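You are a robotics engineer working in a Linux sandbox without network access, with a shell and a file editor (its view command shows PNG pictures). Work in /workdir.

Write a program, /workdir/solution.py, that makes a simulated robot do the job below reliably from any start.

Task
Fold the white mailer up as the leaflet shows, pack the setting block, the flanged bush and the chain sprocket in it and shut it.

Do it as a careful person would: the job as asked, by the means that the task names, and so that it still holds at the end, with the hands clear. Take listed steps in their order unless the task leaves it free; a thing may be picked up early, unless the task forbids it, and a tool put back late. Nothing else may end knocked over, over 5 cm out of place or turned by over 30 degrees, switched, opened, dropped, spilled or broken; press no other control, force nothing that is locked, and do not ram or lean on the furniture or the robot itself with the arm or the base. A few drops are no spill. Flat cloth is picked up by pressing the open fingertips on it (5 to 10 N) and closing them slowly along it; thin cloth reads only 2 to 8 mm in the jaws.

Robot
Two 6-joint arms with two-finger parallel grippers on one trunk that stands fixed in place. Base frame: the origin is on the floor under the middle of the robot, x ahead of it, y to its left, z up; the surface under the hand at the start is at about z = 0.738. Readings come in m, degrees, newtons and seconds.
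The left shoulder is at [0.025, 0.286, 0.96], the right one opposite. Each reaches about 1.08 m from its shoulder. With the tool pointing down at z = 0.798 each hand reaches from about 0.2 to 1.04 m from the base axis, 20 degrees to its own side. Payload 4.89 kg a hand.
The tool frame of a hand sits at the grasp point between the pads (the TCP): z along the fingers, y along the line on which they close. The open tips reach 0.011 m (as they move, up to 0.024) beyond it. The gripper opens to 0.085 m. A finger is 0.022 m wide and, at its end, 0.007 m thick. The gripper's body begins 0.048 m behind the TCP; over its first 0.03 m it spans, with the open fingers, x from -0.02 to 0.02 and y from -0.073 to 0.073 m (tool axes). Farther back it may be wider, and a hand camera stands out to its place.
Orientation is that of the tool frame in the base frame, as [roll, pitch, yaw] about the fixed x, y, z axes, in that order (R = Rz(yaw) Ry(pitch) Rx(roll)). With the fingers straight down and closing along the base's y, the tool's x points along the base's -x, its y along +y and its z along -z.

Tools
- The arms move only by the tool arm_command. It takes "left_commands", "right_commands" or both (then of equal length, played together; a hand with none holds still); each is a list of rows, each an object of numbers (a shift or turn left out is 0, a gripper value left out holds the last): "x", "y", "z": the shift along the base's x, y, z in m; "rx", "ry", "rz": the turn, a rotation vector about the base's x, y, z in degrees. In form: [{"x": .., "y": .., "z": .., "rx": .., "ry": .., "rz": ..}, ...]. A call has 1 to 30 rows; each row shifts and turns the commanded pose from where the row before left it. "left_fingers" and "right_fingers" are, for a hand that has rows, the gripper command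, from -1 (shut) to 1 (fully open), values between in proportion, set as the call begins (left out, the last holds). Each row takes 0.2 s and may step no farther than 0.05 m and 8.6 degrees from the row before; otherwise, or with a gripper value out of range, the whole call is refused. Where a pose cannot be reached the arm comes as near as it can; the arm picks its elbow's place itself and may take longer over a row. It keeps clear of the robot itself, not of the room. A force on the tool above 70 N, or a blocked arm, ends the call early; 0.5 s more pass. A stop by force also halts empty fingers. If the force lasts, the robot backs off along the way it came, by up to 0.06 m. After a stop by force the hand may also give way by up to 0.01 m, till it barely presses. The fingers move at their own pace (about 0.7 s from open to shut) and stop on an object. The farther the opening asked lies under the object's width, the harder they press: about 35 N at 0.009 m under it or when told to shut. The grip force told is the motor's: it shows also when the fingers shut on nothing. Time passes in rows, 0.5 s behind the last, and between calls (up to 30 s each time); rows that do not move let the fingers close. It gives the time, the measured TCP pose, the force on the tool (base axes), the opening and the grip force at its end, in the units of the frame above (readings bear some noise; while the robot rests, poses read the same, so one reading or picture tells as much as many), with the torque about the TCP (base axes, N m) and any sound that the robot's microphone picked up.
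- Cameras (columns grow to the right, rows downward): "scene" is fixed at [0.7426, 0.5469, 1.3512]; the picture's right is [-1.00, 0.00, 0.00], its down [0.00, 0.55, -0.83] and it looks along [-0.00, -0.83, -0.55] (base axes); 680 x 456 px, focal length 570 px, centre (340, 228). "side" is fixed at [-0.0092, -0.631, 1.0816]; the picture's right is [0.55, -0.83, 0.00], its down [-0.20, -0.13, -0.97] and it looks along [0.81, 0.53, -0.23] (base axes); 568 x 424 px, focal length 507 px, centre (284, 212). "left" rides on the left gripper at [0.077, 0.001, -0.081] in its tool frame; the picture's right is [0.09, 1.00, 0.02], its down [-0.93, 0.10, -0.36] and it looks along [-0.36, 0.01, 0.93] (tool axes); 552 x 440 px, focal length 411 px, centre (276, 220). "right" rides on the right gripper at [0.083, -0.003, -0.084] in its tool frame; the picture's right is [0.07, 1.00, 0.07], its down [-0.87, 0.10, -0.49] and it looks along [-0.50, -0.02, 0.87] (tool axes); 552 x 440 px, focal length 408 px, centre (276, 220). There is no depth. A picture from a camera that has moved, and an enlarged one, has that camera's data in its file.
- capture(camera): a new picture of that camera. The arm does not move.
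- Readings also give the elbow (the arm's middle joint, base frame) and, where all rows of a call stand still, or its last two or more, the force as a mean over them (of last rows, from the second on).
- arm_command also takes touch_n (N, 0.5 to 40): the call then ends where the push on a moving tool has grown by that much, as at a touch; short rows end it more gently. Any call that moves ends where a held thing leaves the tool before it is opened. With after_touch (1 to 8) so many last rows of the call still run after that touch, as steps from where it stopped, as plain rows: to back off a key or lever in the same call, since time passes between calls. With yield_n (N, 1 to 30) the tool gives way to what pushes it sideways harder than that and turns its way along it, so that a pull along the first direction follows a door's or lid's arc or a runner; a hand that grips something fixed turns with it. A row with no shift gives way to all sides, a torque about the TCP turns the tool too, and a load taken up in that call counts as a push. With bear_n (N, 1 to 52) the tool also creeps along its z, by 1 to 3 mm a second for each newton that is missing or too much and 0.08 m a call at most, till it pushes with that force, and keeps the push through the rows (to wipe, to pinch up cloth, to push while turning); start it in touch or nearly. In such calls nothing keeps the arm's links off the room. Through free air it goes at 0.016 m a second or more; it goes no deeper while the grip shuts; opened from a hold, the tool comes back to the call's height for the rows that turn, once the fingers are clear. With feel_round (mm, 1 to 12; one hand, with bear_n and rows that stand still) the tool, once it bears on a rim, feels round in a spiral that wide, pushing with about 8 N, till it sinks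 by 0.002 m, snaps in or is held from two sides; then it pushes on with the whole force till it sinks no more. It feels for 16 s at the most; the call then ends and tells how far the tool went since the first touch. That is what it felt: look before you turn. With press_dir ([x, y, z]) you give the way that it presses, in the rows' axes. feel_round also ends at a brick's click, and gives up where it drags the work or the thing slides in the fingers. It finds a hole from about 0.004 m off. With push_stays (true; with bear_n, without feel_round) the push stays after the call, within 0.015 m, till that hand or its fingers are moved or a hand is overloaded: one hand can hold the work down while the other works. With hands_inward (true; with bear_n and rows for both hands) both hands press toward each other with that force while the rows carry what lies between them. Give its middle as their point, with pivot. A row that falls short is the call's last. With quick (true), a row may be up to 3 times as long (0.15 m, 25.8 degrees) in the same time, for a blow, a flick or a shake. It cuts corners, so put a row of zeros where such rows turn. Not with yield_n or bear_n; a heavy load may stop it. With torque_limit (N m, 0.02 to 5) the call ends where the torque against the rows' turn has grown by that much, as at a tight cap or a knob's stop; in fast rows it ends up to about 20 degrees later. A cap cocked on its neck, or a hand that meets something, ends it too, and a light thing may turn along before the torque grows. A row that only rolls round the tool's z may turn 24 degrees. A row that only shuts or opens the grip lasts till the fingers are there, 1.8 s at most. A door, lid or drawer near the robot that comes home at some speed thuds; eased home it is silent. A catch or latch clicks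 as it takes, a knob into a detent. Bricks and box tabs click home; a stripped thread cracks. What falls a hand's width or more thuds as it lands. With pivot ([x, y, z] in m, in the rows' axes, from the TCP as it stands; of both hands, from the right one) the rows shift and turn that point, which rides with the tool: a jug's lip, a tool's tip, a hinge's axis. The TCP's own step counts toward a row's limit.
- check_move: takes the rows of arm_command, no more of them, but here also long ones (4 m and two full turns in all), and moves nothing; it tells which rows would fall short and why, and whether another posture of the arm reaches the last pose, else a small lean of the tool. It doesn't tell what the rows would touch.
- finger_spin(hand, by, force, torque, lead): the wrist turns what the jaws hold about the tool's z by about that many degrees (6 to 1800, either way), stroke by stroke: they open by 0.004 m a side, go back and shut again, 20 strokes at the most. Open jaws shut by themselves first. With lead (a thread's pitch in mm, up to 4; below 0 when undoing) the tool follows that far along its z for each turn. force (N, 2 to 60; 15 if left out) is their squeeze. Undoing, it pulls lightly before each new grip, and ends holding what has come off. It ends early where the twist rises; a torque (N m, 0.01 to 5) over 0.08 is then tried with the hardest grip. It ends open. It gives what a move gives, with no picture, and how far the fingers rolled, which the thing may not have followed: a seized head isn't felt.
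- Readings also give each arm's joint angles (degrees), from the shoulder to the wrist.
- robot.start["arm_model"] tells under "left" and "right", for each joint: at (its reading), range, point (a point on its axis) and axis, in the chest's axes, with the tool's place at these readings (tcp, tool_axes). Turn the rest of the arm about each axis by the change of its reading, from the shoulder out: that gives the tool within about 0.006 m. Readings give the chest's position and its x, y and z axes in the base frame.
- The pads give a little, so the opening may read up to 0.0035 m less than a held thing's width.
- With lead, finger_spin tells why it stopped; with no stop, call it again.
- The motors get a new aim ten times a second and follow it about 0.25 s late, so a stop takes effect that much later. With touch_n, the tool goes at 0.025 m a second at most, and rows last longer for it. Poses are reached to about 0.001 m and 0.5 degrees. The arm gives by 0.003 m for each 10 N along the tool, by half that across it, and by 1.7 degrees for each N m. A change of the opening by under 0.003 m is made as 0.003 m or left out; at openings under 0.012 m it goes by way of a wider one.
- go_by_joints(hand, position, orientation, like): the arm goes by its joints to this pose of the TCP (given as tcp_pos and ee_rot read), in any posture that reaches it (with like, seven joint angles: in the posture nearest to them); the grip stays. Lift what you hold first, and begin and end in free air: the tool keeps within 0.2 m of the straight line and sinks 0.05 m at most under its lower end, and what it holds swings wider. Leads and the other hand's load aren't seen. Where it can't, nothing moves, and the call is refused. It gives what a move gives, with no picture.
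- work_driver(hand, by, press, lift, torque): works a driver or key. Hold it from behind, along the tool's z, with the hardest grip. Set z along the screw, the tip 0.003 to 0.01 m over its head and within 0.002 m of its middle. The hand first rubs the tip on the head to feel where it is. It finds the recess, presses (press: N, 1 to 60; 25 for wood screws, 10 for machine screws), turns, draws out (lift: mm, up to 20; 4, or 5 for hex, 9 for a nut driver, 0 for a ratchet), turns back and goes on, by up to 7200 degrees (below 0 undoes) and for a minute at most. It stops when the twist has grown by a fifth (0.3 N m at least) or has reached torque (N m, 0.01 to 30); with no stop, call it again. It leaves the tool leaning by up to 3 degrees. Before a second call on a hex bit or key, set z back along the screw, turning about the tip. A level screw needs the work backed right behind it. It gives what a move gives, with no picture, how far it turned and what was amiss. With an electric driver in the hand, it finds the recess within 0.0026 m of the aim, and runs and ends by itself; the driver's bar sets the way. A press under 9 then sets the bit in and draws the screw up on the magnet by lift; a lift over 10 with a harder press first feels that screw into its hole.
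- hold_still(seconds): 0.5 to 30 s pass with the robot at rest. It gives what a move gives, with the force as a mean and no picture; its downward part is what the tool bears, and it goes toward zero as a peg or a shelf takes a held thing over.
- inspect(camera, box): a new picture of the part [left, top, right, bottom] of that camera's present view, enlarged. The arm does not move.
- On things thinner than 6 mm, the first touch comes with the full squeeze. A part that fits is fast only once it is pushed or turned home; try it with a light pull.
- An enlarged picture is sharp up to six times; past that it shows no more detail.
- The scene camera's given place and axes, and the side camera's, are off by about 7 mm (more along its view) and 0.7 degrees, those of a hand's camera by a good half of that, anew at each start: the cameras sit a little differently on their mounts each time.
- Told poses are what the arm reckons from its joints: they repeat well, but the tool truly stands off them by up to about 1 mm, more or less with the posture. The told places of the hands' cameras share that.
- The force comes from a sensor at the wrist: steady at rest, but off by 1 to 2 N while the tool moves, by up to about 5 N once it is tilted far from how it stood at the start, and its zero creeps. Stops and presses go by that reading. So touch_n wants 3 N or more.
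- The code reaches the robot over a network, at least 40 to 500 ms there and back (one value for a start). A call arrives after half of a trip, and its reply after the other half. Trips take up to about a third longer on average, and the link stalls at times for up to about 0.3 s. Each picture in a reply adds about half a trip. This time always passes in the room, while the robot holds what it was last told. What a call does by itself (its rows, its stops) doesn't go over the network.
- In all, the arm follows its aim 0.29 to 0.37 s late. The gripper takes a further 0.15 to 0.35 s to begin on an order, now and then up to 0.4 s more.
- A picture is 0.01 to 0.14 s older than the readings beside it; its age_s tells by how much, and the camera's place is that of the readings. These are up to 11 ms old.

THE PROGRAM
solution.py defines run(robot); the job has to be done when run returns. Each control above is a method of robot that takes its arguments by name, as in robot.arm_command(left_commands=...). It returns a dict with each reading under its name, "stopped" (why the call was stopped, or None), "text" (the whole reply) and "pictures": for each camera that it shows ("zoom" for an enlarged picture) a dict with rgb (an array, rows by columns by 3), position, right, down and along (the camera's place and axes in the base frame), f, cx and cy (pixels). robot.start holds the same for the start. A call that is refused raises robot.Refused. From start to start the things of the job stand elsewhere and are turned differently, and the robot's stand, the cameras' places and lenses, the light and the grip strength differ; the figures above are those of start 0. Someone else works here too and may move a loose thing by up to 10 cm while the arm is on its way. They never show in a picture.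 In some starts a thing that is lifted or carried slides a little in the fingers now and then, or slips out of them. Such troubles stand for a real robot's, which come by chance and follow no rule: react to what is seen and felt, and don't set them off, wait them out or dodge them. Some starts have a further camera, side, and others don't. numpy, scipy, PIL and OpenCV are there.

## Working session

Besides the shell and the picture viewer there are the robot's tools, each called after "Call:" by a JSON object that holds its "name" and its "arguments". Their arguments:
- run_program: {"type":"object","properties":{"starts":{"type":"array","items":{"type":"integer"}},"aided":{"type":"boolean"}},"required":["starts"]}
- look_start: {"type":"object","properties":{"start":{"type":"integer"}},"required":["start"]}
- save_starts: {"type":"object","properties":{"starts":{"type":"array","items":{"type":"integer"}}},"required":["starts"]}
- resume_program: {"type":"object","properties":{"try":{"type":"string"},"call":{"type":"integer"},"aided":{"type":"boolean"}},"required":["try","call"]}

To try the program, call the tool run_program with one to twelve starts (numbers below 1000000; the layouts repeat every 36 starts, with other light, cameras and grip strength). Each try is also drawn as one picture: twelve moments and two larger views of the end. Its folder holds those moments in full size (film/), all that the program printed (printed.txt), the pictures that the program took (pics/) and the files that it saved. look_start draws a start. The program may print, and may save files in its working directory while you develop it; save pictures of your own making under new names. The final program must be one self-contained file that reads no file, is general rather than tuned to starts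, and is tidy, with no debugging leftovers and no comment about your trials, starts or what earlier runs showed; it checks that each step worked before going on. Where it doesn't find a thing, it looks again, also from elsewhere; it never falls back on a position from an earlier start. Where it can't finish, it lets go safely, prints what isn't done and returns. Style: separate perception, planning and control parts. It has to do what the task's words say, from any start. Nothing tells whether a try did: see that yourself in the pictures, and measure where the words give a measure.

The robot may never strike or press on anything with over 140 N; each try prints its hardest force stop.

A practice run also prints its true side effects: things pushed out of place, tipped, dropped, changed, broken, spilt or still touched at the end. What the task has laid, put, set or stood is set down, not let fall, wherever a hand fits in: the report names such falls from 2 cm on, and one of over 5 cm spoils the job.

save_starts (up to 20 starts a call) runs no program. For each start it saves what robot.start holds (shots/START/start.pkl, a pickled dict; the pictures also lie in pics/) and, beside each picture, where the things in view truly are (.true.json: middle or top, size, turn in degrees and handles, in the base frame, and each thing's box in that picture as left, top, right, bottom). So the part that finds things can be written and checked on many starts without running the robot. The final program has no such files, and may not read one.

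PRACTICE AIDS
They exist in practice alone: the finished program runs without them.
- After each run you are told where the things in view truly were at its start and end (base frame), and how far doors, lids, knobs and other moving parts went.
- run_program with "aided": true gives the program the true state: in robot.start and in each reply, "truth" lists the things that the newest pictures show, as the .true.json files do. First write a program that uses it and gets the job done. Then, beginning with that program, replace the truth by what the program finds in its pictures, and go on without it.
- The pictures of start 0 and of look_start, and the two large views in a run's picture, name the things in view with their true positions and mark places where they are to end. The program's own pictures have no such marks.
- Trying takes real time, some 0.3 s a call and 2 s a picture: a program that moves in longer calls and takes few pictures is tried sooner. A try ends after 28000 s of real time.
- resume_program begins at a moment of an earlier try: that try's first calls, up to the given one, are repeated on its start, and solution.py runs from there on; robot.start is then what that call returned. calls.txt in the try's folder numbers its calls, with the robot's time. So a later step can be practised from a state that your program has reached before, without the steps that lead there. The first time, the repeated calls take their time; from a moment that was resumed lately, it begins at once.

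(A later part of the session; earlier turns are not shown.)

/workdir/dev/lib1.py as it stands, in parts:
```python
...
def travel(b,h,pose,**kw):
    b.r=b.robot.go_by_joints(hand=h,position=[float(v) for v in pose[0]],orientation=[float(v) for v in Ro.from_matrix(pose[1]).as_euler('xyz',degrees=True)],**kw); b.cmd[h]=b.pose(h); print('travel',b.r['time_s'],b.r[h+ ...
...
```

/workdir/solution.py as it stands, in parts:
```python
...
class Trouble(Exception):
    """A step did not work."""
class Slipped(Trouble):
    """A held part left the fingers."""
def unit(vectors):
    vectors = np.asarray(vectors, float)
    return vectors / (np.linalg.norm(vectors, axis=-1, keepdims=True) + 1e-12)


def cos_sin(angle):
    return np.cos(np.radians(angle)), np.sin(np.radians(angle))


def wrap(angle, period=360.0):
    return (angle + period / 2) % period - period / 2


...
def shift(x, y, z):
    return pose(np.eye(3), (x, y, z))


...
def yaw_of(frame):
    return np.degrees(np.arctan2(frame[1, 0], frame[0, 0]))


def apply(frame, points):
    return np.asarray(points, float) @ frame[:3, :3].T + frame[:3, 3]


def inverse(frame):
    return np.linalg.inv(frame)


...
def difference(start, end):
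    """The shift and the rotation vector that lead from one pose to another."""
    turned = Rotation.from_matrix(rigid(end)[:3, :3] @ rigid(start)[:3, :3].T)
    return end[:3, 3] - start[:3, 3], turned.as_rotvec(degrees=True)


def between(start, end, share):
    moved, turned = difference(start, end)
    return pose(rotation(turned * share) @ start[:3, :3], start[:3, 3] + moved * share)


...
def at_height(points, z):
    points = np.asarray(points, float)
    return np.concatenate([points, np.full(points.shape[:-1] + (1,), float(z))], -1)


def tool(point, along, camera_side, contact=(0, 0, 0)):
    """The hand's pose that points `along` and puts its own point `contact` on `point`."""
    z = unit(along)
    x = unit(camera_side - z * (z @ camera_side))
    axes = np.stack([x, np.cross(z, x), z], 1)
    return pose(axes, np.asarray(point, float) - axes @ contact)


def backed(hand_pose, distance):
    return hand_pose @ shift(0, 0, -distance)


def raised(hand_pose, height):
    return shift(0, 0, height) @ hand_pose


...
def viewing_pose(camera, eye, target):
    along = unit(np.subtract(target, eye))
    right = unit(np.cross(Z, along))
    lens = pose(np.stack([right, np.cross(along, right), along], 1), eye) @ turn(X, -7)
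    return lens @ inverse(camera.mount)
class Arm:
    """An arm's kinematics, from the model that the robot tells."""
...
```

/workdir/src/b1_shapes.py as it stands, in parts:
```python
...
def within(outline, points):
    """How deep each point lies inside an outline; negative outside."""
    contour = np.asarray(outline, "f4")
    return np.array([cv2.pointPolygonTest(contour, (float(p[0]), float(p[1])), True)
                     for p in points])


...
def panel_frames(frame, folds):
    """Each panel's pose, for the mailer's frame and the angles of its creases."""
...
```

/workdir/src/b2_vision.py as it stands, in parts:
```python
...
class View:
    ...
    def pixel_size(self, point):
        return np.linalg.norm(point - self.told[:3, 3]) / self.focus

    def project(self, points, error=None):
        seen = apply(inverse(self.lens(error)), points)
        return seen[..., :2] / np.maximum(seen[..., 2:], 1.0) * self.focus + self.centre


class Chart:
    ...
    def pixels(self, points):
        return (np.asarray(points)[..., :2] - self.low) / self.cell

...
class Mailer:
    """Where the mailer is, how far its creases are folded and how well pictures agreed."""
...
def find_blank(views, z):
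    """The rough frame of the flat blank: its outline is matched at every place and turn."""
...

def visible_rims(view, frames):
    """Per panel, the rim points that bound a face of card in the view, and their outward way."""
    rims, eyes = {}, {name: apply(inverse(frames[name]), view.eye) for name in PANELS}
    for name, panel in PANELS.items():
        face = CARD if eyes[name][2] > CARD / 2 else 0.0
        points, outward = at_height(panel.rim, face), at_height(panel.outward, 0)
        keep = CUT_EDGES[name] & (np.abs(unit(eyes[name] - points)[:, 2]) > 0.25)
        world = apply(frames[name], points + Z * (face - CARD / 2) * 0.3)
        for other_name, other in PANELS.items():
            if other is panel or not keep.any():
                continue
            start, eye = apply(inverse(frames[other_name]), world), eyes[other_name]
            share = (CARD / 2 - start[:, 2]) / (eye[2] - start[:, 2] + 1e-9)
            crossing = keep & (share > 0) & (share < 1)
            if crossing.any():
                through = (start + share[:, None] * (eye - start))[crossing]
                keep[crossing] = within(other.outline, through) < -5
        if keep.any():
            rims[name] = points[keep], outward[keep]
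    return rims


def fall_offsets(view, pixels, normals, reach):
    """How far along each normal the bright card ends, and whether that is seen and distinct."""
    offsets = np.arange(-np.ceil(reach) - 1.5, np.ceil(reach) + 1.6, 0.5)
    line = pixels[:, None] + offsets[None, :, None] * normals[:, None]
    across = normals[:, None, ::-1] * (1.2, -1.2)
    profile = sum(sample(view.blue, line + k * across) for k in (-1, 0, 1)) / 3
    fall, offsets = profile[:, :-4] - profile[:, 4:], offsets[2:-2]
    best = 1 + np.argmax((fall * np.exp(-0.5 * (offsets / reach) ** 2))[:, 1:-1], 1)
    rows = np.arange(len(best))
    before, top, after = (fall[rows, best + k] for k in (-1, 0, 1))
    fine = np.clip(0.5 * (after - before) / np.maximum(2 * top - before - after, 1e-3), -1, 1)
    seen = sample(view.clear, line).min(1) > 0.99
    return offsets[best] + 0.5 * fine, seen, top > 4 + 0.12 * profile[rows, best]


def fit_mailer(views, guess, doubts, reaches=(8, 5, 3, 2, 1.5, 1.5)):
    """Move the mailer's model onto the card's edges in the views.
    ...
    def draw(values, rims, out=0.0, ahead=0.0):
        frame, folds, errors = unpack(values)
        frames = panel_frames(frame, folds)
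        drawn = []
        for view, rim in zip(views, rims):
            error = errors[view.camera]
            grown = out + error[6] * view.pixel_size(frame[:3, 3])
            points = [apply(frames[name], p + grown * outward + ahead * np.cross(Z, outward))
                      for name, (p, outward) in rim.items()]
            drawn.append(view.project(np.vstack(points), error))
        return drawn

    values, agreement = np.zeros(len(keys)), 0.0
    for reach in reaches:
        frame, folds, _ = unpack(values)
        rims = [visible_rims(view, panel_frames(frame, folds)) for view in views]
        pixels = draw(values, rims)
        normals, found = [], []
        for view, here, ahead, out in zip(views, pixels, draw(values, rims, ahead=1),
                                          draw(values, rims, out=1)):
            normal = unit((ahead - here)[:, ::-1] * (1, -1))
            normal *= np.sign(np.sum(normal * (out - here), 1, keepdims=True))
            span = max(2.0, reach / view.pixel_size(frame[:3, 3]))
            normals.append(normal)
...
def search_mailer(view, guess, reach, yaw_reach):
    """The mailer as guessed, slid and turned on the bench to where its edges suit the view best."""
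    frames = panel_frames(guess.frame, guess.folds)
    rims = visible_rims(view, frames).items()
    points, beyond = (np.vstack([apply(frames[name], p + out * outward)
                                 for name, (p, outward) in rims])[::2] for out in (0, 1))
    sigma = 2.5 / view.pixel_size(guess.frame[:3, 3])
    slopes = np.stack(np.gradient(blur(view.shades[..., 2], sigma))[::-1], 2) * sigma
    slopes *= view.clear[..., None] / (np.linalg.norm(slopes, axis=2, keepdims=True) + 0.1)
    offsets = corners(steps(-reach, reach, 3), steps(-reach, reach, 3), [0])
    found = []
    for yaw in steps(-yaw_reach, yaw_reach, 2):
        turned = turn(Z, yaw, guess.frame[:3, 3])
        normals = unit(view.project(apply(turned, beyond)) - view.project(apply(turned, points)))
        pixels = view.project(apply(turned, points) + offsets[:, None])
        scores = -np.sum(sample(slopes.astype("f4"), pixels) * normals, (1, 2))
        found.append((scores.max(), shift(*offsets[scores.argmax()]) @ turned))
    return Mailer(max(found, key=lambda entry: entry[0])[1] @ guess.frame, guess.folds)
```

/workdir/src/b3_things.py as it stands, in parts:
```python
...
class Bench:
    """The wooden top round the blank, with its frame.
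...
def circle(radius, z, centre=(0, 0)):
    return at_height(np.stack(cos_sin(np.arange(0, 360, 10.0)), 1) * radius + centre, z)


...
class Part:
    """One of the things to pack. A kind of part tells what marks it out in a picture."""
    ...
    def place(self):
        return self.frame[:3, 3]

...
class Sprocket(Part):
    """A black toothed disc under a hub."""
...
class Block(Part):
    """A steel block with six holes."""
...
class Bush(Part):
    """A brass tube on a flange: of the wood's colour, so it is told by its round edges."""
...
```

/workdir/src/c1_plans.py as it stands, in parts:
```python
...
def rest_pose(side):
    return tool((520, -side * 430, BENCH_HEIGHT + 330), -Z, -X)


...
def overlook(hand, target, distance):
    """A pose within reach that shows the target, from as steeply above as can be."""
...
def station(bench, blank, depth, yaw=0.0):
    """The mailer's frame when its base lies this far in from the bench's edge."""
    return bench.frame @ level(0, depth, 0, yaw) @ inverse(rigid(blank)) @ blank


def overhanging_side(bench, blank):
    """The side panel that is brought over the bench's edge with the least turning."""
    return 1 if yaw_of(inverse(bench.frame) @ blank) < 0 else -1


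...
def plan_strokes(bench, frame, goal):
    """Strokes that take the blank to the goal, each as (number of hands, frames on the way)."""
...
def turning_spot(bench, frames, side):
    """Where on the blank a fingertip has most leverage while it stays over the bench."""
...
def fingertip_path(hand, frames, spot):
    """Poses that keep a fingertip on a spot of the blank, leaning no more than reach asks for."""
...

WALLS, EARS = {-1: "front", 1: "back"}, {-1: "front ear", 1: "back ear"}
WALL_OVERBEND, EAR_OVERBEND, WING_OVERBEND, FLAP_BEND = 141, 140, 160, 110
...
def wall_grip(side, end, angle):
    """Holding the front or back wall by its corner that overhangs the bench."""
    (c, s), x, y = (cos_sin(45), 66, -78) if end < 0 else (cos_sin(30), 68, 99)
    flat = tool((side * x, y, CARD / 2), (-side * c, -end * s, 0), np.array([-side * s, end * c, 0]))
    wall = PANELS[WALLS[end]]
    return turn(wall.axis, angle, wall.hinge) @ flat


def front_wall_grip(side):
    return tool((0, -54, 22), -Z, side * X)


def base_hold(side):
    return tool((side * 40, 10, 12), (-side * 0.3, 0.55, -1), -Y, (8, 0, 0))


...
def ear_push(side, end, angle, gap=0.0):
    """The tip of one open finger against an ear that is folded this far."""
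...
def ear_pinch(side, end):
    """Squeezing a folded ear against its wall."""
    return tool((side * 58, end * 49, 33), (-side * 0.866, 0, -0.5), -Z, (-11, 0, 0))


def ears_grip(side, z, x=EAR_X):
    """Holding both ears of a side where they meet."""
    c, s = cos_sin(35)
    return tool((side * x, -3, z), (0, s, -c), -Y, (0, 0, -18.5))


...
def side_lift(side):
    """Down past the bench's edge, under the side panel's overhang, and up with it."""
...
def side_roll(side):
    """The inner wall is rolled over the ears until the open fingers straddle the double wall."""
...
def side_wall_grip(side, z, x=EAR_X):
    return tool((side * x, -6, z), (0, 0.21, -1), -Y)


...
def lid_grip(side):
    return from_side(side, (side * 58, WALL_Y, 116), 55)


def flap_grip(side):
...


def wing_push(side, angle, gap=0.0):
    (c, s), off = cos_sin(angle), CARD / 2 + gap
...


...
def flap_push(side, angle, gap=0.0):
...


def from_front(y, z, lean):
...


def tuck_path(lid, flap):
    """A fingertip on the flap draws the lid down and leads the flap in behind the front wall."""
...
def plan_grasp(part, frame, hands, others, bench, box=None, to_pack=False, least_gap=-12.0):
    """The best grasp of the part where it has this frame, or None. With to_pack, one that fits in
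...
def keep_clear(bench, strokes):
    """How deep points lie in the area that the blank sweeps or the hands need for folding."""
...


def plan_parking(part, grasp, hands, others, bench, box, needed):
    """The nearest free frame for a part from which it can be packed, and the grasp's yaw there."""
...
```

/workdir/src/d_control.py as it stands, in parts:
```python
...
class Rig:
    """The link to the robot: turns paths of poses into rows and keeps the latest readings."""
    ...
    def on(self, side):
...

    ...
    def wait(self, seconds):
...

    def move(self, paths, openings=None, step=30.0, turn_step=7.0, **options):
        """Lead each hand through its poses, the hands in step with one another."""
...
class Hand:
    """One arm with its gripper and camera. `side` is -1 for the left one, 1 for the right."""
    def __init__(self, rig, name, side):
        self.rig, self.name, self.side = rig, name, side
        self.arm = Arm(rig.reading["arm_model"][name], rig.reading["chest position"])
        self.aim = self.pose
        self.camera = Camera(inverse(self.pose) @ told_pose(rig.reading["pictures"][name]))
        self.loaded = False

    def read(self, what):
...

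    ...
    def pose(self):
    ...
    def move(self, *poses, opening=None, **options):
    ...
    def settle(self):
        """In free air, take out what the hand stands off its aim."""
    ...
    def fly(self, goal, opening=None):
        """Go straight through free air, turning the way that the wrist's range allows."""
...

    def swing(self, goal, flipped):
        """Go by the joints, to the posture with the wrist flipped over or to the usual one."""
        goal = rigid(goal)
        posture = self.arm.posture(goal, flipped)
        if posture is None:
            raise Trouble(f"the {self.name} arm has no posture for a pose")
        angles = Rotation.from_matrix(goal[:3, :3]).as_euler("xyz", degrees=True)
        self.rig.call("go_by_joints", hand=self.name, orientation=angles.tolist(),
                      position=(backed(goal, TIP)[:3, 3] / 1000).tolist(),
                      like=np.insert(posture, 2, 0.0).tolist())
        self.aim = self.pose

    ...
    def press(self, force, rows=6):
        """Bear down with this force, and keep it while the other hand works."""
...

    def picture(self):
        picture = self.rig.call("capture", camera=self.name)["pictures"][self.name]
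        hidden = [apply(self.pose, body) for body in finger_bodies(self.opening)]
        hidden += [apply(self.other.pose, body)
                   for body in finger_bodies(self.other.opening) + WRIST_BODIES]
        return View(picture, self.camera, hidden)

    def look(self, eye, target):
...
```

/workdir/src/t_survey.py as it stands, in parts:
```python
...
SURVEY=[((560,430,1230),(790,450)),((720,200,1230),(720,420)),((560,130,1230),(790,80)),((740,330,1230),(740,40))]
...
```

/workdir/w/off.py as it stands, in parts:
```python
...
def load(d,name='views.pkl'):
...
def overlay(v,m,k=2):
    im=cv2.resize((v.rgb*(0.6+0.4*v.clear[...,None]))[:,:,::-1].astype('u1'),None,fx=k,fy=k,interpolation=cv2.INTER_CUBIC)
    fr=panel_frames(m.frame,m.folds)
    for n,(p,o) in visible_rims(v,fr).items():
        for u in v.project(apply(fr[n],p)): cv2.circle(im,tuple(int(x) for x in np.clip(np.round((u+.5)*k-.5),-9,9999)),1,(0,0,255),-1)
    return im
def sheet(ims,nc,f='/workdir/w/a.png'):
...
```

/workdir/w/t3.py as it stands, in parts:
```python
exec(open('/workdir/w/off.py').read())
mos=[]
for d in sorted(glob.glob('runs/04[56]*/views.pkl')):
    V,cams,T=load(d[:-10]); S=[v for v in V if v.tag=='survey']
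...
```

```bash
cd /workdir && python - <<'EOF'
s=open('src/b2_vision.py').read()
a=s.index('def visible_rims'); b=s.index('def fall_offsets')
s=s[:a]+'''def panel_edges(name, eye, fold):
    """The panel's cut edges, and its crease where that bounds it to the eye.

    Each comes as points, their outward ways and their tangents, in the panel's frame.
    """
    panel = PANELS[name]
    outward = at_height(panel.outward, 0)
    along = np.cross(Z, outward)
    points = at_height(panel.rim, CARD if eye[2] > CARD / 2 else 0)
    keep = CUT_EDGES[name] & (np.abs(unit(eye - points)[:, 2]) > 0.25)
    crease = at_height(panel.rim, CARD / 2)
    normals = unit(np.cross(along, eye - crease))
    normals *= np.sign(np.sum(normals * outward, 1, keepdims=True))
    c, s = cos_sin(fold)
    bounding = (~CUT_EDGES[name] & (np.sum(normals * (c * outward + s * Z), 1) < -0.1) & (fold > 30)
                & (np.linalg.norm(np.cross(crease - panel.hinge, panel.axis), axis=1) < 1.2))
    crease += outward * np.sum((panel.hinge - crease) * outward, 1, keepdims=True)
    points[bounding], outward[bounding] = (crease + normals * CARD / 2)[bounding], normals[bounding]
    return np.stack([points, outward, along])[:, keep | bounding], bounding[keep | bounding]


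def visible_edges(view, frame, folds):
    """Per panel, those of its edges that no other panel hides in the view."""
    frames, visible = panel_frames(frame, folds), {}
    eyes = {name: apply(inverse(frames[name]), view.eye) for name in PANELS}
    for name, panel in PANELS.items():
        edges, on_crease = panel_edges(name, eyes[name], folds.get(name, 0.0))
        world, keep = apply(frames[name], edges[0]), np.ones(len(on_crease), bool)
        for other_name, other in PANELS.items():
            start, eye = apply(inverse(frames[other_name]), world), eyes[other_name]
            share = (CARD / 2 - start[:, 2]) / (eye[2] - start[:, 2] + 1e-9)
            crossing = keep & (share > 0) & (share < 1) & ~(on_crease & (other_name == panel.parent))
            if other is not panel and crossing.any():
                through = (start + share[:, None] * (eye - start))[crossing]
                keep[crossing] = within(other.outline, through) < -3
        visible[name] = edges[:, keep]
    return visible


def edge_points(edges, frames, out=0.0, ahead=0.0):
    return np.vstack([apply(frames[name], points + out * outward + ahead * along)
                      for name, (points, outward, along) in edges.items()])


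'''+s[b:]
s=s.replace('''        drawn = []
        for view, rim in zip(views, rims):
            error = errors[view.camera]
            grown = out + error[6] * view.pixel_size(frame[:3, 3])
            points = [apply(frames[name], p + grown * outward + ahead * np.cross(Z, outward))
                      for name, (p, outward) in rim.items()]
            drawn.append(view.project(np.vstack(points), error))
''','''        drawn = []
        for view, edges in zip(views, rims):
            error = errors[view.camera]
            grown = out + error[6] * view.pixel_size(frame[:3, 3])
            drawn.append(view.project(edge_points(edges, frames, grown, ahead), error))
''').replace("[visible_rims(view, panel_frames(frame, folds)) for view in views]","[visible_edges(view, frame, folds) for view in views]")
s=s.replace('''    rims = visible_rims(view, frames).items()
    points, beyond = (np.vstack([apply(frames[name], p + out * outward)
                                 for name, (p, outward) in rims])[::2] for out in (0, 1))
''','''    edges = visible_edges(view, guess.frame, guess.folds)
    points, beyond = (edge_points(edges, frames, out)[::2] for out in (0, 1))
''')
open('src/b2_vision.py','w').write(s)
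s=open('w/off.py').read()
s=s.replace('''    for n,(p,o) in visible_rims(v,fr).items():
        for u in v.project(apply(fr[n],p)):''','''    if 1:
        for u in v.project(edge_points(visible_edges(v,m.frame,m.folds),fr)):''')
open('w/off.py','w').write(s)
s=open('src/d_control.py').read()
s=s.replace('''    def swing(self''','''    def travel(self, goal, floor, opening=None):
        """Fly up to the height `floor`, over to the goal and down to it."""
        for way in (self.pose, goal):
            if way[2, 3] < floor - 5:
                self.fly(raised(way, floor - way[2, 3]))
        self.fly(goal, opening)

    def swing(self''').replace('''    def picture(self''','''    def lift(self, height):
        self.aim = self.pose
        self.move(raised(self.aim, height))

    def picture(self''')
open('src/d_control.py','w').write(s)
EOF
cat > src/e_job.py <<'EOF'
# ======================================================================================
# The job
# ======================================================================================

PLACE = {"x": 8, "y": 8, "yaw": 4}
AGREED = 0.6  # the share of the model's edges that must be found where it puts them


def lens_doubts(hands):
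    return {(hand.camera, k): doubt for hand in hands
            for k, doubt in enumerate((4, 4, 6, 0.4, 0.4, 0.4, 0.3))}


class Job:
    """The steps of the task, each with its check."""

    def __init__(self, robot):
        self.rig = Rig(robot)
        self.hands = self.rig.hands
        self.parts = [Sprocket(), Block(), Bush()]
        self.bench = self.mailer = self.side = None

    def steps(self):
        return [("find the mailer and the parts", self.survey),
                ("bring the blank to the bench's edge", self.slide_blank),
                ("raise the front and back walls", self.raise_walls),
                ("fold in the ears and roll the side walls over them", self.fold_sides),
                ("pack the parts", self.pack),
                ("fold the lid's wings and flap", self.fold_lid_edges),
                ("shut the lid", self.shut)]

    def at(self, local):
        return self.mailer.frame @ local

    def along(self, path):
        return [self.at(local) for local in path]

    def above(self, height):
        return self.mailer.frame[2, 3] + height

    def rest(self, *hands):
        for hand in hands:
            if np.linalg.norm(difference(hand.pose, rest_pose(hand.side))) > 10:
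                hand.fly(rest_pose(hand.side), 0)

    # ---- looking ---------------------------------------------------------------------

    def pictures_from(self, places):
        """Each hand's views from places(side), a list of (eye, target)."""
        views = []
        for hand in self.hands:
            self.rest(hand.other, hand)
            views += [hand.look(eye, target) for eye, target in places(hand.side)]
        self.rest(*self.hands)
        return views

    def survey_pictures(self):
        return self.pictures_from(lambda side: [
            ((x, -side * y, BENCH_HEIGHT + z), (target[0], -side * target[1], BENCH_HEIGHT))
            for (x, y, z), target in SURVEY])

    def calibrate(self, views, guess, doubts):
        """Fit the flat blank and the cameras' errors together; keep them if the views agree."""
        before = [hand.camera.error for hand in self.hands]
        found = fit_mailer(views, guess, {**PLACE, "size": 1, **doubts, **lens_doubts(self.hands)},
                           (16, 10, 6, 4, 3, 2, 1.5))
        if found.agreement > 0.75:
            self.mailer = found
            return True
        for hand, error in zip(self.hands, before):
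            hand.camera.error = error
        return False

    def feel_blank(self):
        """The blank as last seen, at the height where a fingertip finds it."""
        point = apply(self.mailer.frame, (0, 20, CARD))
        hand = self.rig.on(-point[1])
        hand.travel(tool(point + 12 * Z, -Z, -X), self.above(90), 0)
        hand.press(5, 14)
        error = hand.pose[2, 3] - point[2]
        hand.lift(90)
        if abs(error) > 12:
            raise Trouble("the blank is not felt where it is seen")
        return Mailer(raised(self.mailer.frame, error))

    def survey(self):
        for _ in range(3):
            views = self.survey_pictures()
            if (self.calibrate(views, Mailer(find_blank(views, BENCH_HEIGHT)), {"z": 10})
                    and self.calibrate(views, self.feel_blank(), {})):
                break
        else:
            raise Trouble("the flat mailer is not seen")
        self.bench = Bench(views, self.mailer.frame)
        for part in self.parts:
            part.find(views, self.bench, self.parts)
        for part in self.parts:
            self.locate(part)

    def observe(self, hand, viewpoint, creases=(), cases=({},)):
        """Look at the mailer and refit it, with the named creases free.

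        Each case gives angles that some creases may have now; the one that suits best is kept.
        """
        doubts = {**PLACE, **{name: 8 for name in creases}}
        guesses = [Mailer(self.mailer.frame, {**self.mailer.folds, **case}) for case in cases]
        for height in (0, 130):
            hand.fly(raised(viewpoint, height), 0)
            view = hand.picture()
            for reach, yaw_reach in ((9, 4), (120, 30)):
                found = max((fit_mailer([view], search_mailer(view, guess, reach, yaw_reach), doubts)
                             for guess in guesses), key=lambda fitted: fitted.agreement)
                if found.agreement > AGREED:
                    self.mailer = found
                    return found.folds
        raise Trouble("the mailer is not seen as it should be")

    def viewpoint(self, hand, eye, target):
        return viewing_pose(hand.camera, *apply(self.mailer.frame, (eye, target)))

    def observe_blank(self):
        middle = apply(self.mailer.frame, BALANCE)
        hand = self.rig.on(-middle[1])
        self.rest(hand.other)
        self.observe(hand, overlook(hand, middle, 420))

    def observe_from(self, side, creases=(), cases=({},)):
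        hand = self.rig.on(side)
        return self.observe(hand, self.viewpoint(hand, (side * 230, -110, 250), (side * 30, 0, 40)),
                            ("front", "back", *creases), cases)

    def locate(self, part):
        """Find a part from close by; failing that from higher up, and then all over the bench."""
        for _ in range(3):
            for distance, reach in ((270, 110), (440, 250)) if part.frame is not None else ():
                hand = self.rig.on(-part.place[1])
                self.rest(hand.other)
                hand.travel(overlook(hand, part.place, distance), self.clear_height(), 0)
                if part.find([hand.picture()], self.bench, self.parts, reach):
                    return
            part.find(self.survey_pictures(), self.bench, self.parts)
        raise Trouble(f"the {part.name} is not found")

    # ---- moving parts ----------------------------------------------------------------

    def clear_height(self):
        return self.above(240 if self.mailer.folds.get("back") else 100)

    def others(self, part):
        return [other for other in self.parts if other is not part and not other.packed]

    def approach(self, part, grasp):
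        """Close in on the part, looking twice; False if it is no longer where it was."""
        hand = grasp.hand
        self.rest(hand.other)
        hand.travel(backed(grasp.at(part.place), 110), self.clear_height(), grasp.opening)
        for reach, distance in ((110, 45), (20, 25)):
            before = part.frame
            if not part.find([hand.picture()], self.bench, self.parts, reach):
                self.locate(part)
                return False
            turned = wrap(yaw_of(part.frame) - yaw_of(before), 180)
            if np.linalg.norm(part.place - before[:3, 3]) > 8 or abs(turned) > 10:
                return False
            grasp.yaw += turned
            hand.fly(backed(grasp.at(part.place), distance))
        return True

    def take(self, part, grasp):
        hand = grasp.hand
        if not self.approach(part, grasp):
            return False
        if not hand.move(grasp.at(part.place), touch_n=8):
            if abs(hand.grip(0) - grasp.width) < 7:
                hand.loaded = True
                return True
            hand.grip(grasp.opening)
        hand.move(backed(hand.aim, 60))
        return False

    def set_down(self, grasp, place, yaw, height):
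        hand, seated = grasp.hand, grasp.at(place, yaw)
        hand.move(raised(seated, 24))
        hand.settle()
        if hand.opening < grasp.width - 12:
            raise Slipped("the fingers are empty")
        hand.move(raised(seated, -3), touch_n=3, step=3.0)
        hand.loaded = False
        hand.grip(hand.opening + 7)
        hand.move(raised(seated, height))

    def lose(self, part, hand):
        hand.loaded = False
        hand.lift(40)
        self.locate(part)

    def park(self, part, box, needed, standing=None):
        """Set a part down out of the way, where it can be taken for packing."""
        others = self.others(part)
        grasp = plan_grasp(part, part.frame, self.hands, others, self.bench, standing)
        parking = grasp and plan_parking(part, grasp, self.hands, others, self.bench, box, needed)
        if not parking:
            return False
        if self.take(part, grasp):
            frame, yaw = parking
            try:
                grasp.hand.move(raised(grasp.hand.aim, OVER_PARTS))
                grasp.hand.fly(raised(grasp.at(frame[:3, 3], yaw), OVER_PARTS))
                self.set_down(grasp, frame[:3, 3], yaw, 60)
                part.frame = frame
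                self.locate(part)
            except Slipped:
                self.lose(part, grasp.hand)
        return True

    def clear_way(self, strokes):
        """Park one part that is in the way or would be hard to take later; False if none is."""
        box = station(self.bench, self.mailer.frame, PACKING_DEPTH)
        needed = keep_clear(self.bench, strokes)
        in_way = [part for part in self.parts if needed(part.place) > -part.radius - 12]
        awkward = [part for part in self.parts if part not in in_way and not plan_grasp(
            part, part.frame, self.hands, self.others(part), self.bench, box, True, 2)]
        if any(self.park(part, box, needed) for part in in_way + awkward):
            return True
        if in_way:
            raise Trouble(f"the {in_way[0].name} cannot be moved out of the way")
        return False

    # ---- folding the tray ------------------------------------------------------------

    def stroke(self, count, frames):
        """Slide the blank through the frames under one or two fingertips."""
        if count == 1:
            spots = {self.rig.on(-apply(frames[0], BALANCE)[1]): BALANCE}
        else:
            spots = {hand: turning_spot(self.bench, frames, hand.side) for hand in self.hands}
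        paths = {hand: fingertip_path(hand, frames, spot) for hand, spot in spots.items()}
        self.rest(*self.hands)
        for hand, path in paths.items():
            hand.travel(raised(path[0], 4), self.above(60), 0)
        self.rig.move({hand: [hand.aim] * 4 for hand in paths}, bear_n=10)
        self.rig.move({hand: [raised(p, 4) for p in path[1:]] for hand, path in paths.items()},
                      step=12.0, bear_n=10)
        for hand in paths:
            hand.aim = hand.pose
        self.rig.move({hand: [raised(hand.aim, 70)] for hand in paths})

    def slide_blank(self):
        self.side = overhanging_side(self.bench, self.mailer.frame)
        for _ in range(20):
            goal = station(self.bench, self.mailer.frame, WALLS_DEPTH, -90 * self.side)
            across, along, _ = apply(inverse(goal), self.mailer.frame[:3, 3])
            if abs(across) < 4 and abs(along) < 20 and abs(yaw_of(inverse(goal) @ self.mailer.frame)) < 2:
                if self.calibrate_closely():
                    return
            else:
                strokes = plan_strokes(self.bench, self.mailer.frame, goal)
                if not self.clear_way(strokes):
                    self.stroke(*strokes[0])
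            self.observe_blank()
        raise Trouble("the blank does not stay at the bench's edge")

    def calibrate_closely(self):
        middle = apply(self.mailer.frame, (0, 20, CARD))
        views = self.pictures_from(lambda side: [
            (middle + self.bench.frame[:3, :3] @ (side * x, y, z), middle)
            for x, y, z in ((270, -20, 250), (30, -220, 320), (30, -40, 270), (-110, -15, 400))])
        return self.calibrate(views, self.feel_blank(), {})

    def raise_wall(self, end, start):
        """Bend the wall well past upright and hold it there, so that it springs back to upright."""
        hand = self.rig.on(self.side * end)

        def holding(first, last):
            return self.along(wall_grip(self.side, end, angle) for angle in steps(first, last, 6))

        def away(hand_pose):
            return shift(*self.mailer.frame[:3, :3] @ (0, end * 70, 150)) @ backed(hand_pose, 70)

        grip = holding(start, start)[0]
        self.rest(*self.hands)
        hand.swing(away(grip), True)
        hand.move(backed(grip, 70), opening=34)
        hand.settle()
        hand.move(grip)
        if hand.grip(0) > 1:
            hand.move(*holding(start, WALL_OVERBEND))
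            self.rig.wait(CREASE_SETS_IN)
            hand.move(*holding(WALL_OVERBEND, 88))
        hand.grip(30)
        hand.move(backed(hand.aim, 70), away(hand.aim))
        hand.swing(rest_pose(hand.side), False)

    def raise_walls(self):
        hand = self.rig.on(-self.side)
        for _ in range(5):
            cases = [{"front": front, "back": back} for front, back in ((0, 0), (81, 0), (81, 81))]
            folds = self.observe(hand, self.viewpoint(hand, (self.side * 110, -200, 280), (0, 0, 30)),
                                 ("front", "back"), cases)
            low = [end for end in (-1, 1) if folds[WALLS[end]] < 70]
            if not low:
                return
            self.raise_wall(low[0], folds[WALLS[low[0]]] * (folds[WALLS[low[0]]] > 15))
        raise Trouble("a wall does not stay up")

    def turn_to_front(self):
        """Turn the mailer by its front wall, until both side panels overhang the bench's edge."""
        hand, grip = self.rig.on(-self.side), front_wall_grip(self.side)
        goal = station(self.bench, self.mailer.frame, SIDES_DEPTH)
        for _ in range(4):
            start = self.mailer.frame
            hand.travel(self.at(grip), self.above(150), 40)
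            if hand.grip(0) > 1:
                hand.move(*(between(start, goal, share) @ grip for share in steps(0, 1, 0.05)))
            hand.grip(30)
            hand.lift(130)
            self.observe_from(hand.side)
            off = inverse(goal) @ self.mailer.frame
            if abs(off[0, 3]) < 25 and np.abs(apply(off, [(-170, 0, 0), (170, 0, 0)])[:, 1]).max() < 6:
                return
        raise Trouble("the mailer does not stay square to the bench's edge")

    def fold_ear(self, side, end):
        hand = self.rig.on(side)
        ready = ear_push(side, end, 0, 14)
        hand.fly(self.at(shift(side * 45, 0, 60) @ ready), EAR_OPENING)
        hand.fly(self.at(shift(side * 45, 0, 0) @ ready))
        hand.move(*self.along([ready] + [ear_push(side, end, a) for a in steps(0, EAR_OVERBEND, 10)]))
        hand.move(self.at(ear_pinch(side, end)), opening=8)
        self.rig.wait(3)
        hand.move(*[self.at(ear_push(side, end, EAR_OVERBEND))] * 4, opening=EAR_OPENING)
        leaving = ear_push(side, end, 100)
        hand.move(self.at(leaving), self.at(shift(side * 70, 0, 0) @ leaving))

    def fold_ears(self, side):
        names = [(EARS[end], side) for end in (-1, 1)]
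        cases = [dict(zip(names, angles)) for angles in itertools.product((97, 0), repeat=2)]
        for _ in range(3):
            for end, name in zip((-1, 1), names):
                if self.mailer.folds[name] < 80:
                    self.fold_ear(side, end)
            folds = self.observe_from(side, names, cases)
            if min(folds[name] for name in names) >= 80:
                return
        raise Trouble("an ear does not stay folded in")

    def hold_ears(self, side):
        """Press the ears' tips down on the base: that squares both walls and holds the mailer."""
        hand = self.rig.on(side)
        hand.fly(self.at(ears_grip(side, 100, 77)), 36)
        hand.move(self.at(ears_grip(side, 37, 77)), self.at(ears_grip(side, 37)))
        hand.settle()
        hand.grip(1.5)
        hand.press(34, 14)
        hand.press(12)

    def roll_side(self, side):
        """Lift the side panel, roll it over the ears and press its tab home."""
        hand, lift = self.rig.on(side), self.along(side_lift(side))
        hand.fly(lift[0], 0)
        hand.move(*lift[1:])
        hand.grip(ROLL_OPENING)
        hand.move(*self.along(side_roll(side)))
        self.rig.sounds = ""
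        for opening, z in ((30, 19), (0, 19), (0, 22)):
            hand.move(*[self.at(side_wall_grip(side, z))] * 5, opening=opening)
        hand.grip(60)
        hand.move(self.at(side_wall_grip(side, 70)))
        hand.grip(0)
        hand.fly(self.at(side_wall_grip(side, 59, 78)))
        hand.press(15, 8)
        hand.lift(25)
        if "click" not in self.rig.sounds:
            raise Trouble("a side wall's tab did not click home")
        self.mailer.folds.update({("outer", side): 90, ("top", side): 94, ("inner", side): 85,
                                  ("front ear", side): 90, ("back ear", side): 90})

    def fold_sides(self):
        self.turn_to_front()
        first, second = self.rig.on(-self.side), self.rig.on(self.side)
        self.rest(first)
        hold = self.at(base_hold(second.side))
        second.fly(backed(hold, 130), 0)
        second.fly(hold)
        second.press(25)
        self.observe_from(first.side)
        self.fold_ears(first.side)
        self.hold_ears(first.side)
        second.lift(20)
        second.move(backed(second.aim, 130))
        self.mailer.folds.update(front=89, back=91)
        self.observe_from(second.side)
        self.fold_ears(second.side)
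        self.roll_side(second.side)
        second.fly(self.at(side_wall_grip(second.side, 75)), 30)
        second.fly(self.at(side_wall_grip(second.side, 24)))
        second.grip(0)
        second.press(10)
        first.press(2)
        first.grip(25)
        first.lift(15)
        first.move(backed(first.aim, 60))
        self.observe_from(first.side)
        self.roll_side(first.side)
        first.move(shift(*self.mailer.frame[:3, :3] @ (first.side * 150, 0, 100)) @ first.aim)
        second.press(2)
        second.move(shift(*self.bench.frame[:3, 1] * (PACKING_DEPTH - SIDES_DEPTH)) @ second.aim, step=12.0)
        second.grip(30)
        second.lift(80)
        self.rest(second)

    # ---- packing and shutting --------------------------------------------------------

    def pack_part(self, part, grasp):
        hand, (x, y, _) = grasp.hand, SEATS[type(part)]
        yaw, depth = yaw_of(self.mailer.frame), apply(inverse(self.mailer.frame), part.place)[1]

        def over(x, y, z):
            return grasp.at(apply(self.mailer.frame, (x, y, z)), yaw)

        hand.move(raised(hand.aim, OVER_PARTS))
        if abs(apply(inverse(self.mailer.frame), part.place)[0]) < ROUND_WINGS and depth > 0:
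            hand.fly(over(hand.side * ROUND_WINGS, depth, OVER_PARTS))
        hand.fly(over(hand.side * ROUND_WINGS, y - grasp.lean, OVER_PARTS))
        hand.move(over(hand.side * 150, y - grasp.lean, OVER_WALLS), over(x, y - grasp.lean, OVER_WALLS),
                  over(x, y, OVER_WALLS - 10))
        self.set_down(grasp, apply(self.mailer.frame, (x, y, CARD)), yaw, OVER_WALLS)
        hand.move(over(x, y - grasp.lean - 10, 110))
        part.frame, part.packed = self.at(shift(x, y, 0)), True

    def pack(self):
        for kind in SEATS:
            part = next(part for part in self.parts if isinstance(part, kind))
            for _ in range(8):
                side = 1 if apply(inverse(self.mailer.frame), part.place)[0] > 0 else -1
                self.rest(self.rig.on(-side))
                self.observe_from(side, ["lid"])
                box = self.mailer.frame
                grasp = plan_grasp(part, part.frame, self.hands, self.others(part), self.bench, box, True, -3)
                if grasp is None:
                    self.park(part, box, keep_clear(self.bench, []), box)
                elif self.take(part, grasp):
                    try:
                        self.pack_part(part, grasp)
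                        break
                    except Slipped:
                        self.lose(part, grasp.hand)
            else:
                raise Trouble(f"the {part.name} could not be packed")

    def fold_wing(self, side):
        hand, ready = self.rig.on(side), wing_push(side, 0, 15)
        hand.fly(self.at(shift(side * 60, 0, 20) @ ready), 0)
        hand.move(*self.along([ready] + [wing_push(side, a) for a in steps(0, WING_OVERBEND, 11)]))
        self.rig.wait(CREASE_SETS_IN)
        hand.move(*self.along([wing_push(side, a) for a in steps(WING_OVERBEND, 80, 16)]
                              + [shift(side * 70, 0, 0) @ wing_push(side, 80)]))

    def pinch(self, hand, grip):
        hand.fly(backed(self.at(grip), 80), 34)
        hand.fly(self.at(grip))
        if hand.grip(0) < 1:
            raise Trouble("the lid is not between the fingers")

    def let_go(self, hand):
        hand.grip(30)
        hand.move(backed(hand.aim, 90))

    def fold_lid_edges(self):
        """One hand steadies the lid while the other overbends a wing or bends the flap."""
        left, right = self.hands
        self.rest(right)
        self.observe_from(left.side, ["lid"])
        self.pinch(left, lid_grip(left.side))
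        self.fold_wing(right.side)
        ready = flap_push(right.side, 0, 15)
        right.move(*self.along([shift(110, 0, 0) @ ready, ready] + [
            flap_push(right.side, a) for a in [*steps(0, FLAP_BEND, 10), 100, 80, 60, 50]]))
        right.move(backed(right.aim, 50))
        self.pinch(right, flap_grip(right.side))
        self.let_go(left)
        self.fold_wing(left.side)
        self.let_go(right)
        self.rest(right)
        self.mailer.folds.update({("wing", -1): 93, ("wing", 1): 93, "flap": 52})

    def observe_lid(self, hand, cases=({},)):
        viewpoint = self.viewpoint(hand, (hand.side * 250, -170, 270), (0, 0, 70))
        return self.observe(hand, viewpoint, ("lid", "flap", ("wing", -1), ("wing", 1)), cases)

    def shut(self):
        hand = self.rig.left
        folds = self.observe_lid(hand)
        path = self.along(tuck_path(folds["lid"], folds["flap"]))
        hand.travel(path[0], self.above(225), 0)
        hand.move(*path[1:])
        hand.move(self.at(from_front(-62, 54, 45)), step=4.0)
        hand.move(self.at(from_front(-75, 110, 25)))
        folds = self.observe_lid(hand, [dict(lid=70, flap=102), dict(lid=40, flap=55)])
        hand.travel(self.at(from_front(-25, 90, 0)), self.above(130))
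        hand.move(self.at(from_front(-25, 53, 0)), step=5.0)
        hand.press(8)
        hand.lift(80)
        folds = self.observe_lid(hand, [dict(lid=90, flap=88), dict(lid=50, flap=50)])
        self.rest(hand)
        if folds["lid"] < 85:
            raise Trouble("the lid does not stay shut")


def run(robot):
    job = Job(robot)
    todo = job.steps()
    try:
        while todo:
            todo[0][1]()
            todo.pop(0)
        print("The mailer is folded, packed and shut.")
    except Trouble as trouble:
        print(f"Stopped: {trouble}. Not done: {'; '.join(name for name, _ in todo)}.")
EOF
cat > src/z_debug.py <<'EOF'


import pickle, traceback, sys
np.set_printoptions(precision=1,suppress=True,linewidth=200)
_run=run
_short=lambda n: n if isinstance(n,str) else 'lr'[n[1]>0]+n[0].replace('front ','f').replace('back ','b')
def _tname(n):
    if isinstance(n,str): return 'white mailer '+{'front':'front wall','back':'back wall','flap':'tuck flap'}.get(n,n)
    return 'white mailer '+('left ','right ')[n[1]>0]+{'wing':'lid wing','outer':'outer wall','inner':'inner wall','top':'wall top'}.get(n[0],n[0])
def run(robot):
    out=[]; log=open('log.txt','w'); S={}
    def L(*a): print(*a,file=log,flush=True)
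    call=Rig.call; n=[0]
    def call2(self,control,**a):
        r=call(self,control,**a); n[0]+=1; S['r']=r
        if control!='capture':
            who=[f.name for f in traceback.extract_stack() if f.name in vars(Job)][-1:]
            job=S.get('job'); F=job.mailer.frame if job and job.mailer else np.eye(4)
            hs=[h for h in self.hands if h.name+'_commands' in a or a.get('hand')==h.name]
            extra=[l[:170] for l in r['text'].split('\n') if not l.startswith(('left_','right_','chest','time_s','left joints','right joints','stops so far'))]
            L('  ',n[0],r['time_s'],*who,*[k for k in ('bear_n','touch_n','like') if k in a],*[f"{h.name[0]} {apply(inverse(F),h.pose[:3,3])} e{F[:3,:3].T@(h.pose-h.aim)[:3,3]} F{F[:3,:3].T@h.read('force')} w{h.opening:.1f}" for h in hs],*(['!!']+extra if extra else []))
        return r
    Rig.call=call2
    pic=Hand.picture
    def pic2(self):
        v=pic(self); r=S['r']
        out.append(dict(tag=[f.name for f in traceback.extract_stack() if f.name in vars(Job)],call=n[0],hand=self.name,pic=r['pictures'][self.name],poses={k.name:(k.pose,k.opening) for k in self.rig.hands},truth=r.get('truth'),mount=self.camera.mount,error=self.camera.error,wood=self.camera.wood)); v.o=out[-1]
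        return v
    Hand.picture=pic2
    def report(job,names,T):
        m=job.mailer; s=f"#{len(out)-1} call {n[0]} agr {m.agreement:.2f} {m.frame[:3,3]} {yaw_of(m.frame):.1f}"
        if 'white mailer' in T:
            fr=panel_frames(m.frame,m.folds)
            E=[apply(m.frame,(0,0,1.5))-np.array(T['white mailer']['centre'])*1000]+[apply(m.frame,PANELS[k].hinge)-np.array(T[_tname(k)]['pivot'])*1000 for k in ('front','back',('outer',1),('outer',-1)) if _tname(k) in T]
            s+=f" err {m.frame[:3,:3].T@np.mean(E,0)} {wrap(yaw_of(m.frame)-T['white mailer']['yaw']):.1f}"
        L('SEE',s,*[f"{_short(k)}={m.folds[k]:.0f}"+(f"/{T[_tname(k)]['now']:.0f}" if _tname(k) in T else '') for k in names])
    obs=Job.observe
    def obs2(self,hand,vp,creases=(),cases=({},),**k):
        g=(self.mailer.frame,dict(self.mailer.folds),creases,cases); i=len(out)
        try: r=obs(self,hand,vp,creases,cases,**k)
        finally:
            for o in out[i:]: o['guess']=g
        out[-1]['fit']=(self.mailer.frame,dict(self.mailer.folds))
        report(self,creases,{t['name']:t for t in out[-1]['truth'] or []}); return r
    Job.observe=obs2
    cal=Job.calibrate
    def cal2(self,views,*a):
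        r=cal(self,views,*a)
        if r: report(self,(),{t['name']:t for v in views for t in v.o['truth'] or []})
        L('CAL',r,*[np.round(h.camera.error,2).tolist() for h in self.hands],self.mailer and round(np.linalg.norm(self.mailer.frame[:3,0]),4)); return r
    Job.calibrate=cal2
    find=Part.find
    def find2(self,views,*a,**k):
        r=find(self,views,*a,**k); T={t['name']:t for v in views for t in v.o['truth'] or []}
        L('PART',f'#{len(out)-1}',self.name,r,round(self.score,2),*([self.place,round(yaw_of(self.frame)),self.size] if r else []),*(['err',self.place[:2]-np.array(T[self.name]['centre'][:2])*1000] if r and self.name in T else [])); return r
    Part.find=find2
    st=Job.steps
    def st2(self):
        S['job']=self
        def wrapstep(f):
            def g():
                L('STEP',f.__name__,'call',n[0])
                try: f()
                except Trouble: L(traceback.format_exc()); print('at call',n[0],[x.name for x in traceback.extract_tb(sys.exc_info()[2]) if x.name in vars(Job)]); raise
            return g
        return [(a,wrapstep(f)) for a,f in st(self)]
    Job.steps=st2
    try: _run(robot)
    finally:
        pickle.dump(out,open('views.pkl','wb'))
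        if S['job'].bench: L('BENCH',S['job'].bench.frame[:3,3],round(yaw_of(S['job'].bench.frame)+90,1))
EOF
cat > w/build.sh <<'EOF'
cd /workdir; cat src/[a-e]*.py > solution.py; [ "$1" = final ] || cat src/z_debug.py >> solution.py; python -m py_compile solution.py
EOF
mv src/t_survey.py dev/; sh w/build.sh
cat > w/t4.py <<'EOF'
exec(open('/workdir/w/off.py').read())
class H: pass
st=pickle.load(open('shots/0/start.pkl','rb')); hands=[]
for n,s in (('left',-1),('right',1)):
    h=H(); h.side=s; h.name=n; h.arm=Arm(st['arm_model'][n],st['chest position']); hands.append(h)
mos=[]
for d in sorted(glob.glob('runs/04[56]*/views.pkl')):
    V,cams,T=load(d[:-10]); S=[v for v in V if v.tag=='survey']
    F,E=pickle.load(open(d[:-9]+'cal.pkl','rb'))
    for k in cams: cams[k].error=E[k]
    B=Bench(S,F); parts=[Sprocket(),Block(),Bush()]
    for p in parts: p.find(S,B,parts)
    side=overhanging_side(B,F); goal=station(B,F,45,-90*side); strokes=plan_strokes(B,F,goal); box=station(B,F,80); need=keep_clear(B,strokes)
    print(d[9:16],B.frame[:3,3],[round(p.score,2) for p in parts],side,[c for c,_ in strokes])
    im=np.stack([(B.room(B.chart.places)>0)*120,(B.bare(B.chart.places)>0)*120,(need(B.chart.places)>0)*120],2).astype('u1'); px=lambda p:tuple(int(x) for x in B.chart.pixels(p))
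    for c,fr in strokes:
        cv2.polylines(im,[B.chart.pixels(apply(fr[0],at_height(BLANK,0))).astype('i4')],True,(255,255,255))
        for h in (hands if c==2 else [hands[int(fr[0][1,3]<0)]]):
            sp=turning_spot(B,fr,h.side) if c==2 else BALANCE; P=fingertip_path(h,fr,sp)
            cv2.polylines(im,[B.chart.pixels([p[:3,3] for p in P]).astype('i4')],False,(0,255,255))
    for p in parts:
        t=time.time(); o=[q for q in parts if q is not p]; cv2.circle(im,px(p.place),int(p.radius/2.5),(0,0,255),2)
        way=need(p.place)>-p.radius-12; g=plan_grasp(p,p.frame,hands,o,B,box,True,2)
        if way or not g:
            g=plan_grasp(p,p.frame,hands,o,B); pk=plan_parking(p,g,hands,o,B,box,need); print('  ',p.name,way,g.hand.name,g.lean,round(g.yaw),pk and (pk[0][:2,3],round(pk[1])),'%.1fs'%(time.time()-t))
            cv2.line(im,px(p.place),px(pk[0][:3,3]),(0,255,0),2); p.frame=pk[0]
    mos.append(cv2.resize(np.ascontiguousarray(im.transpose(1,0,2)[::-1,::-1]),None,fx=.8,fy=.8,interpolation=cv2.INTER_AREA))
sheet(mos,3)
EOF
python w/t4.py
```

```text
start0/ [609.41   0.   738.09] [0.85, 0.41, 0.46] 1 [1, 2, 2]Traceback (most recent call last):
  File "/workdir/w/t4.py", line 23, in <module>
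    way=need(p.place)>-p.radius-12; g=plan_grasp(p,p.frame,hands,o,B,box,True,2)
                                      ~~~~~~~~~~^^^^^^^^^^^^^^^^^^^^^^^^^^^^^^^^
  File "src", line 1008, in plan_grasp
TypeError: can't multiply sequence by non-int of type 'numpy.bool'
```

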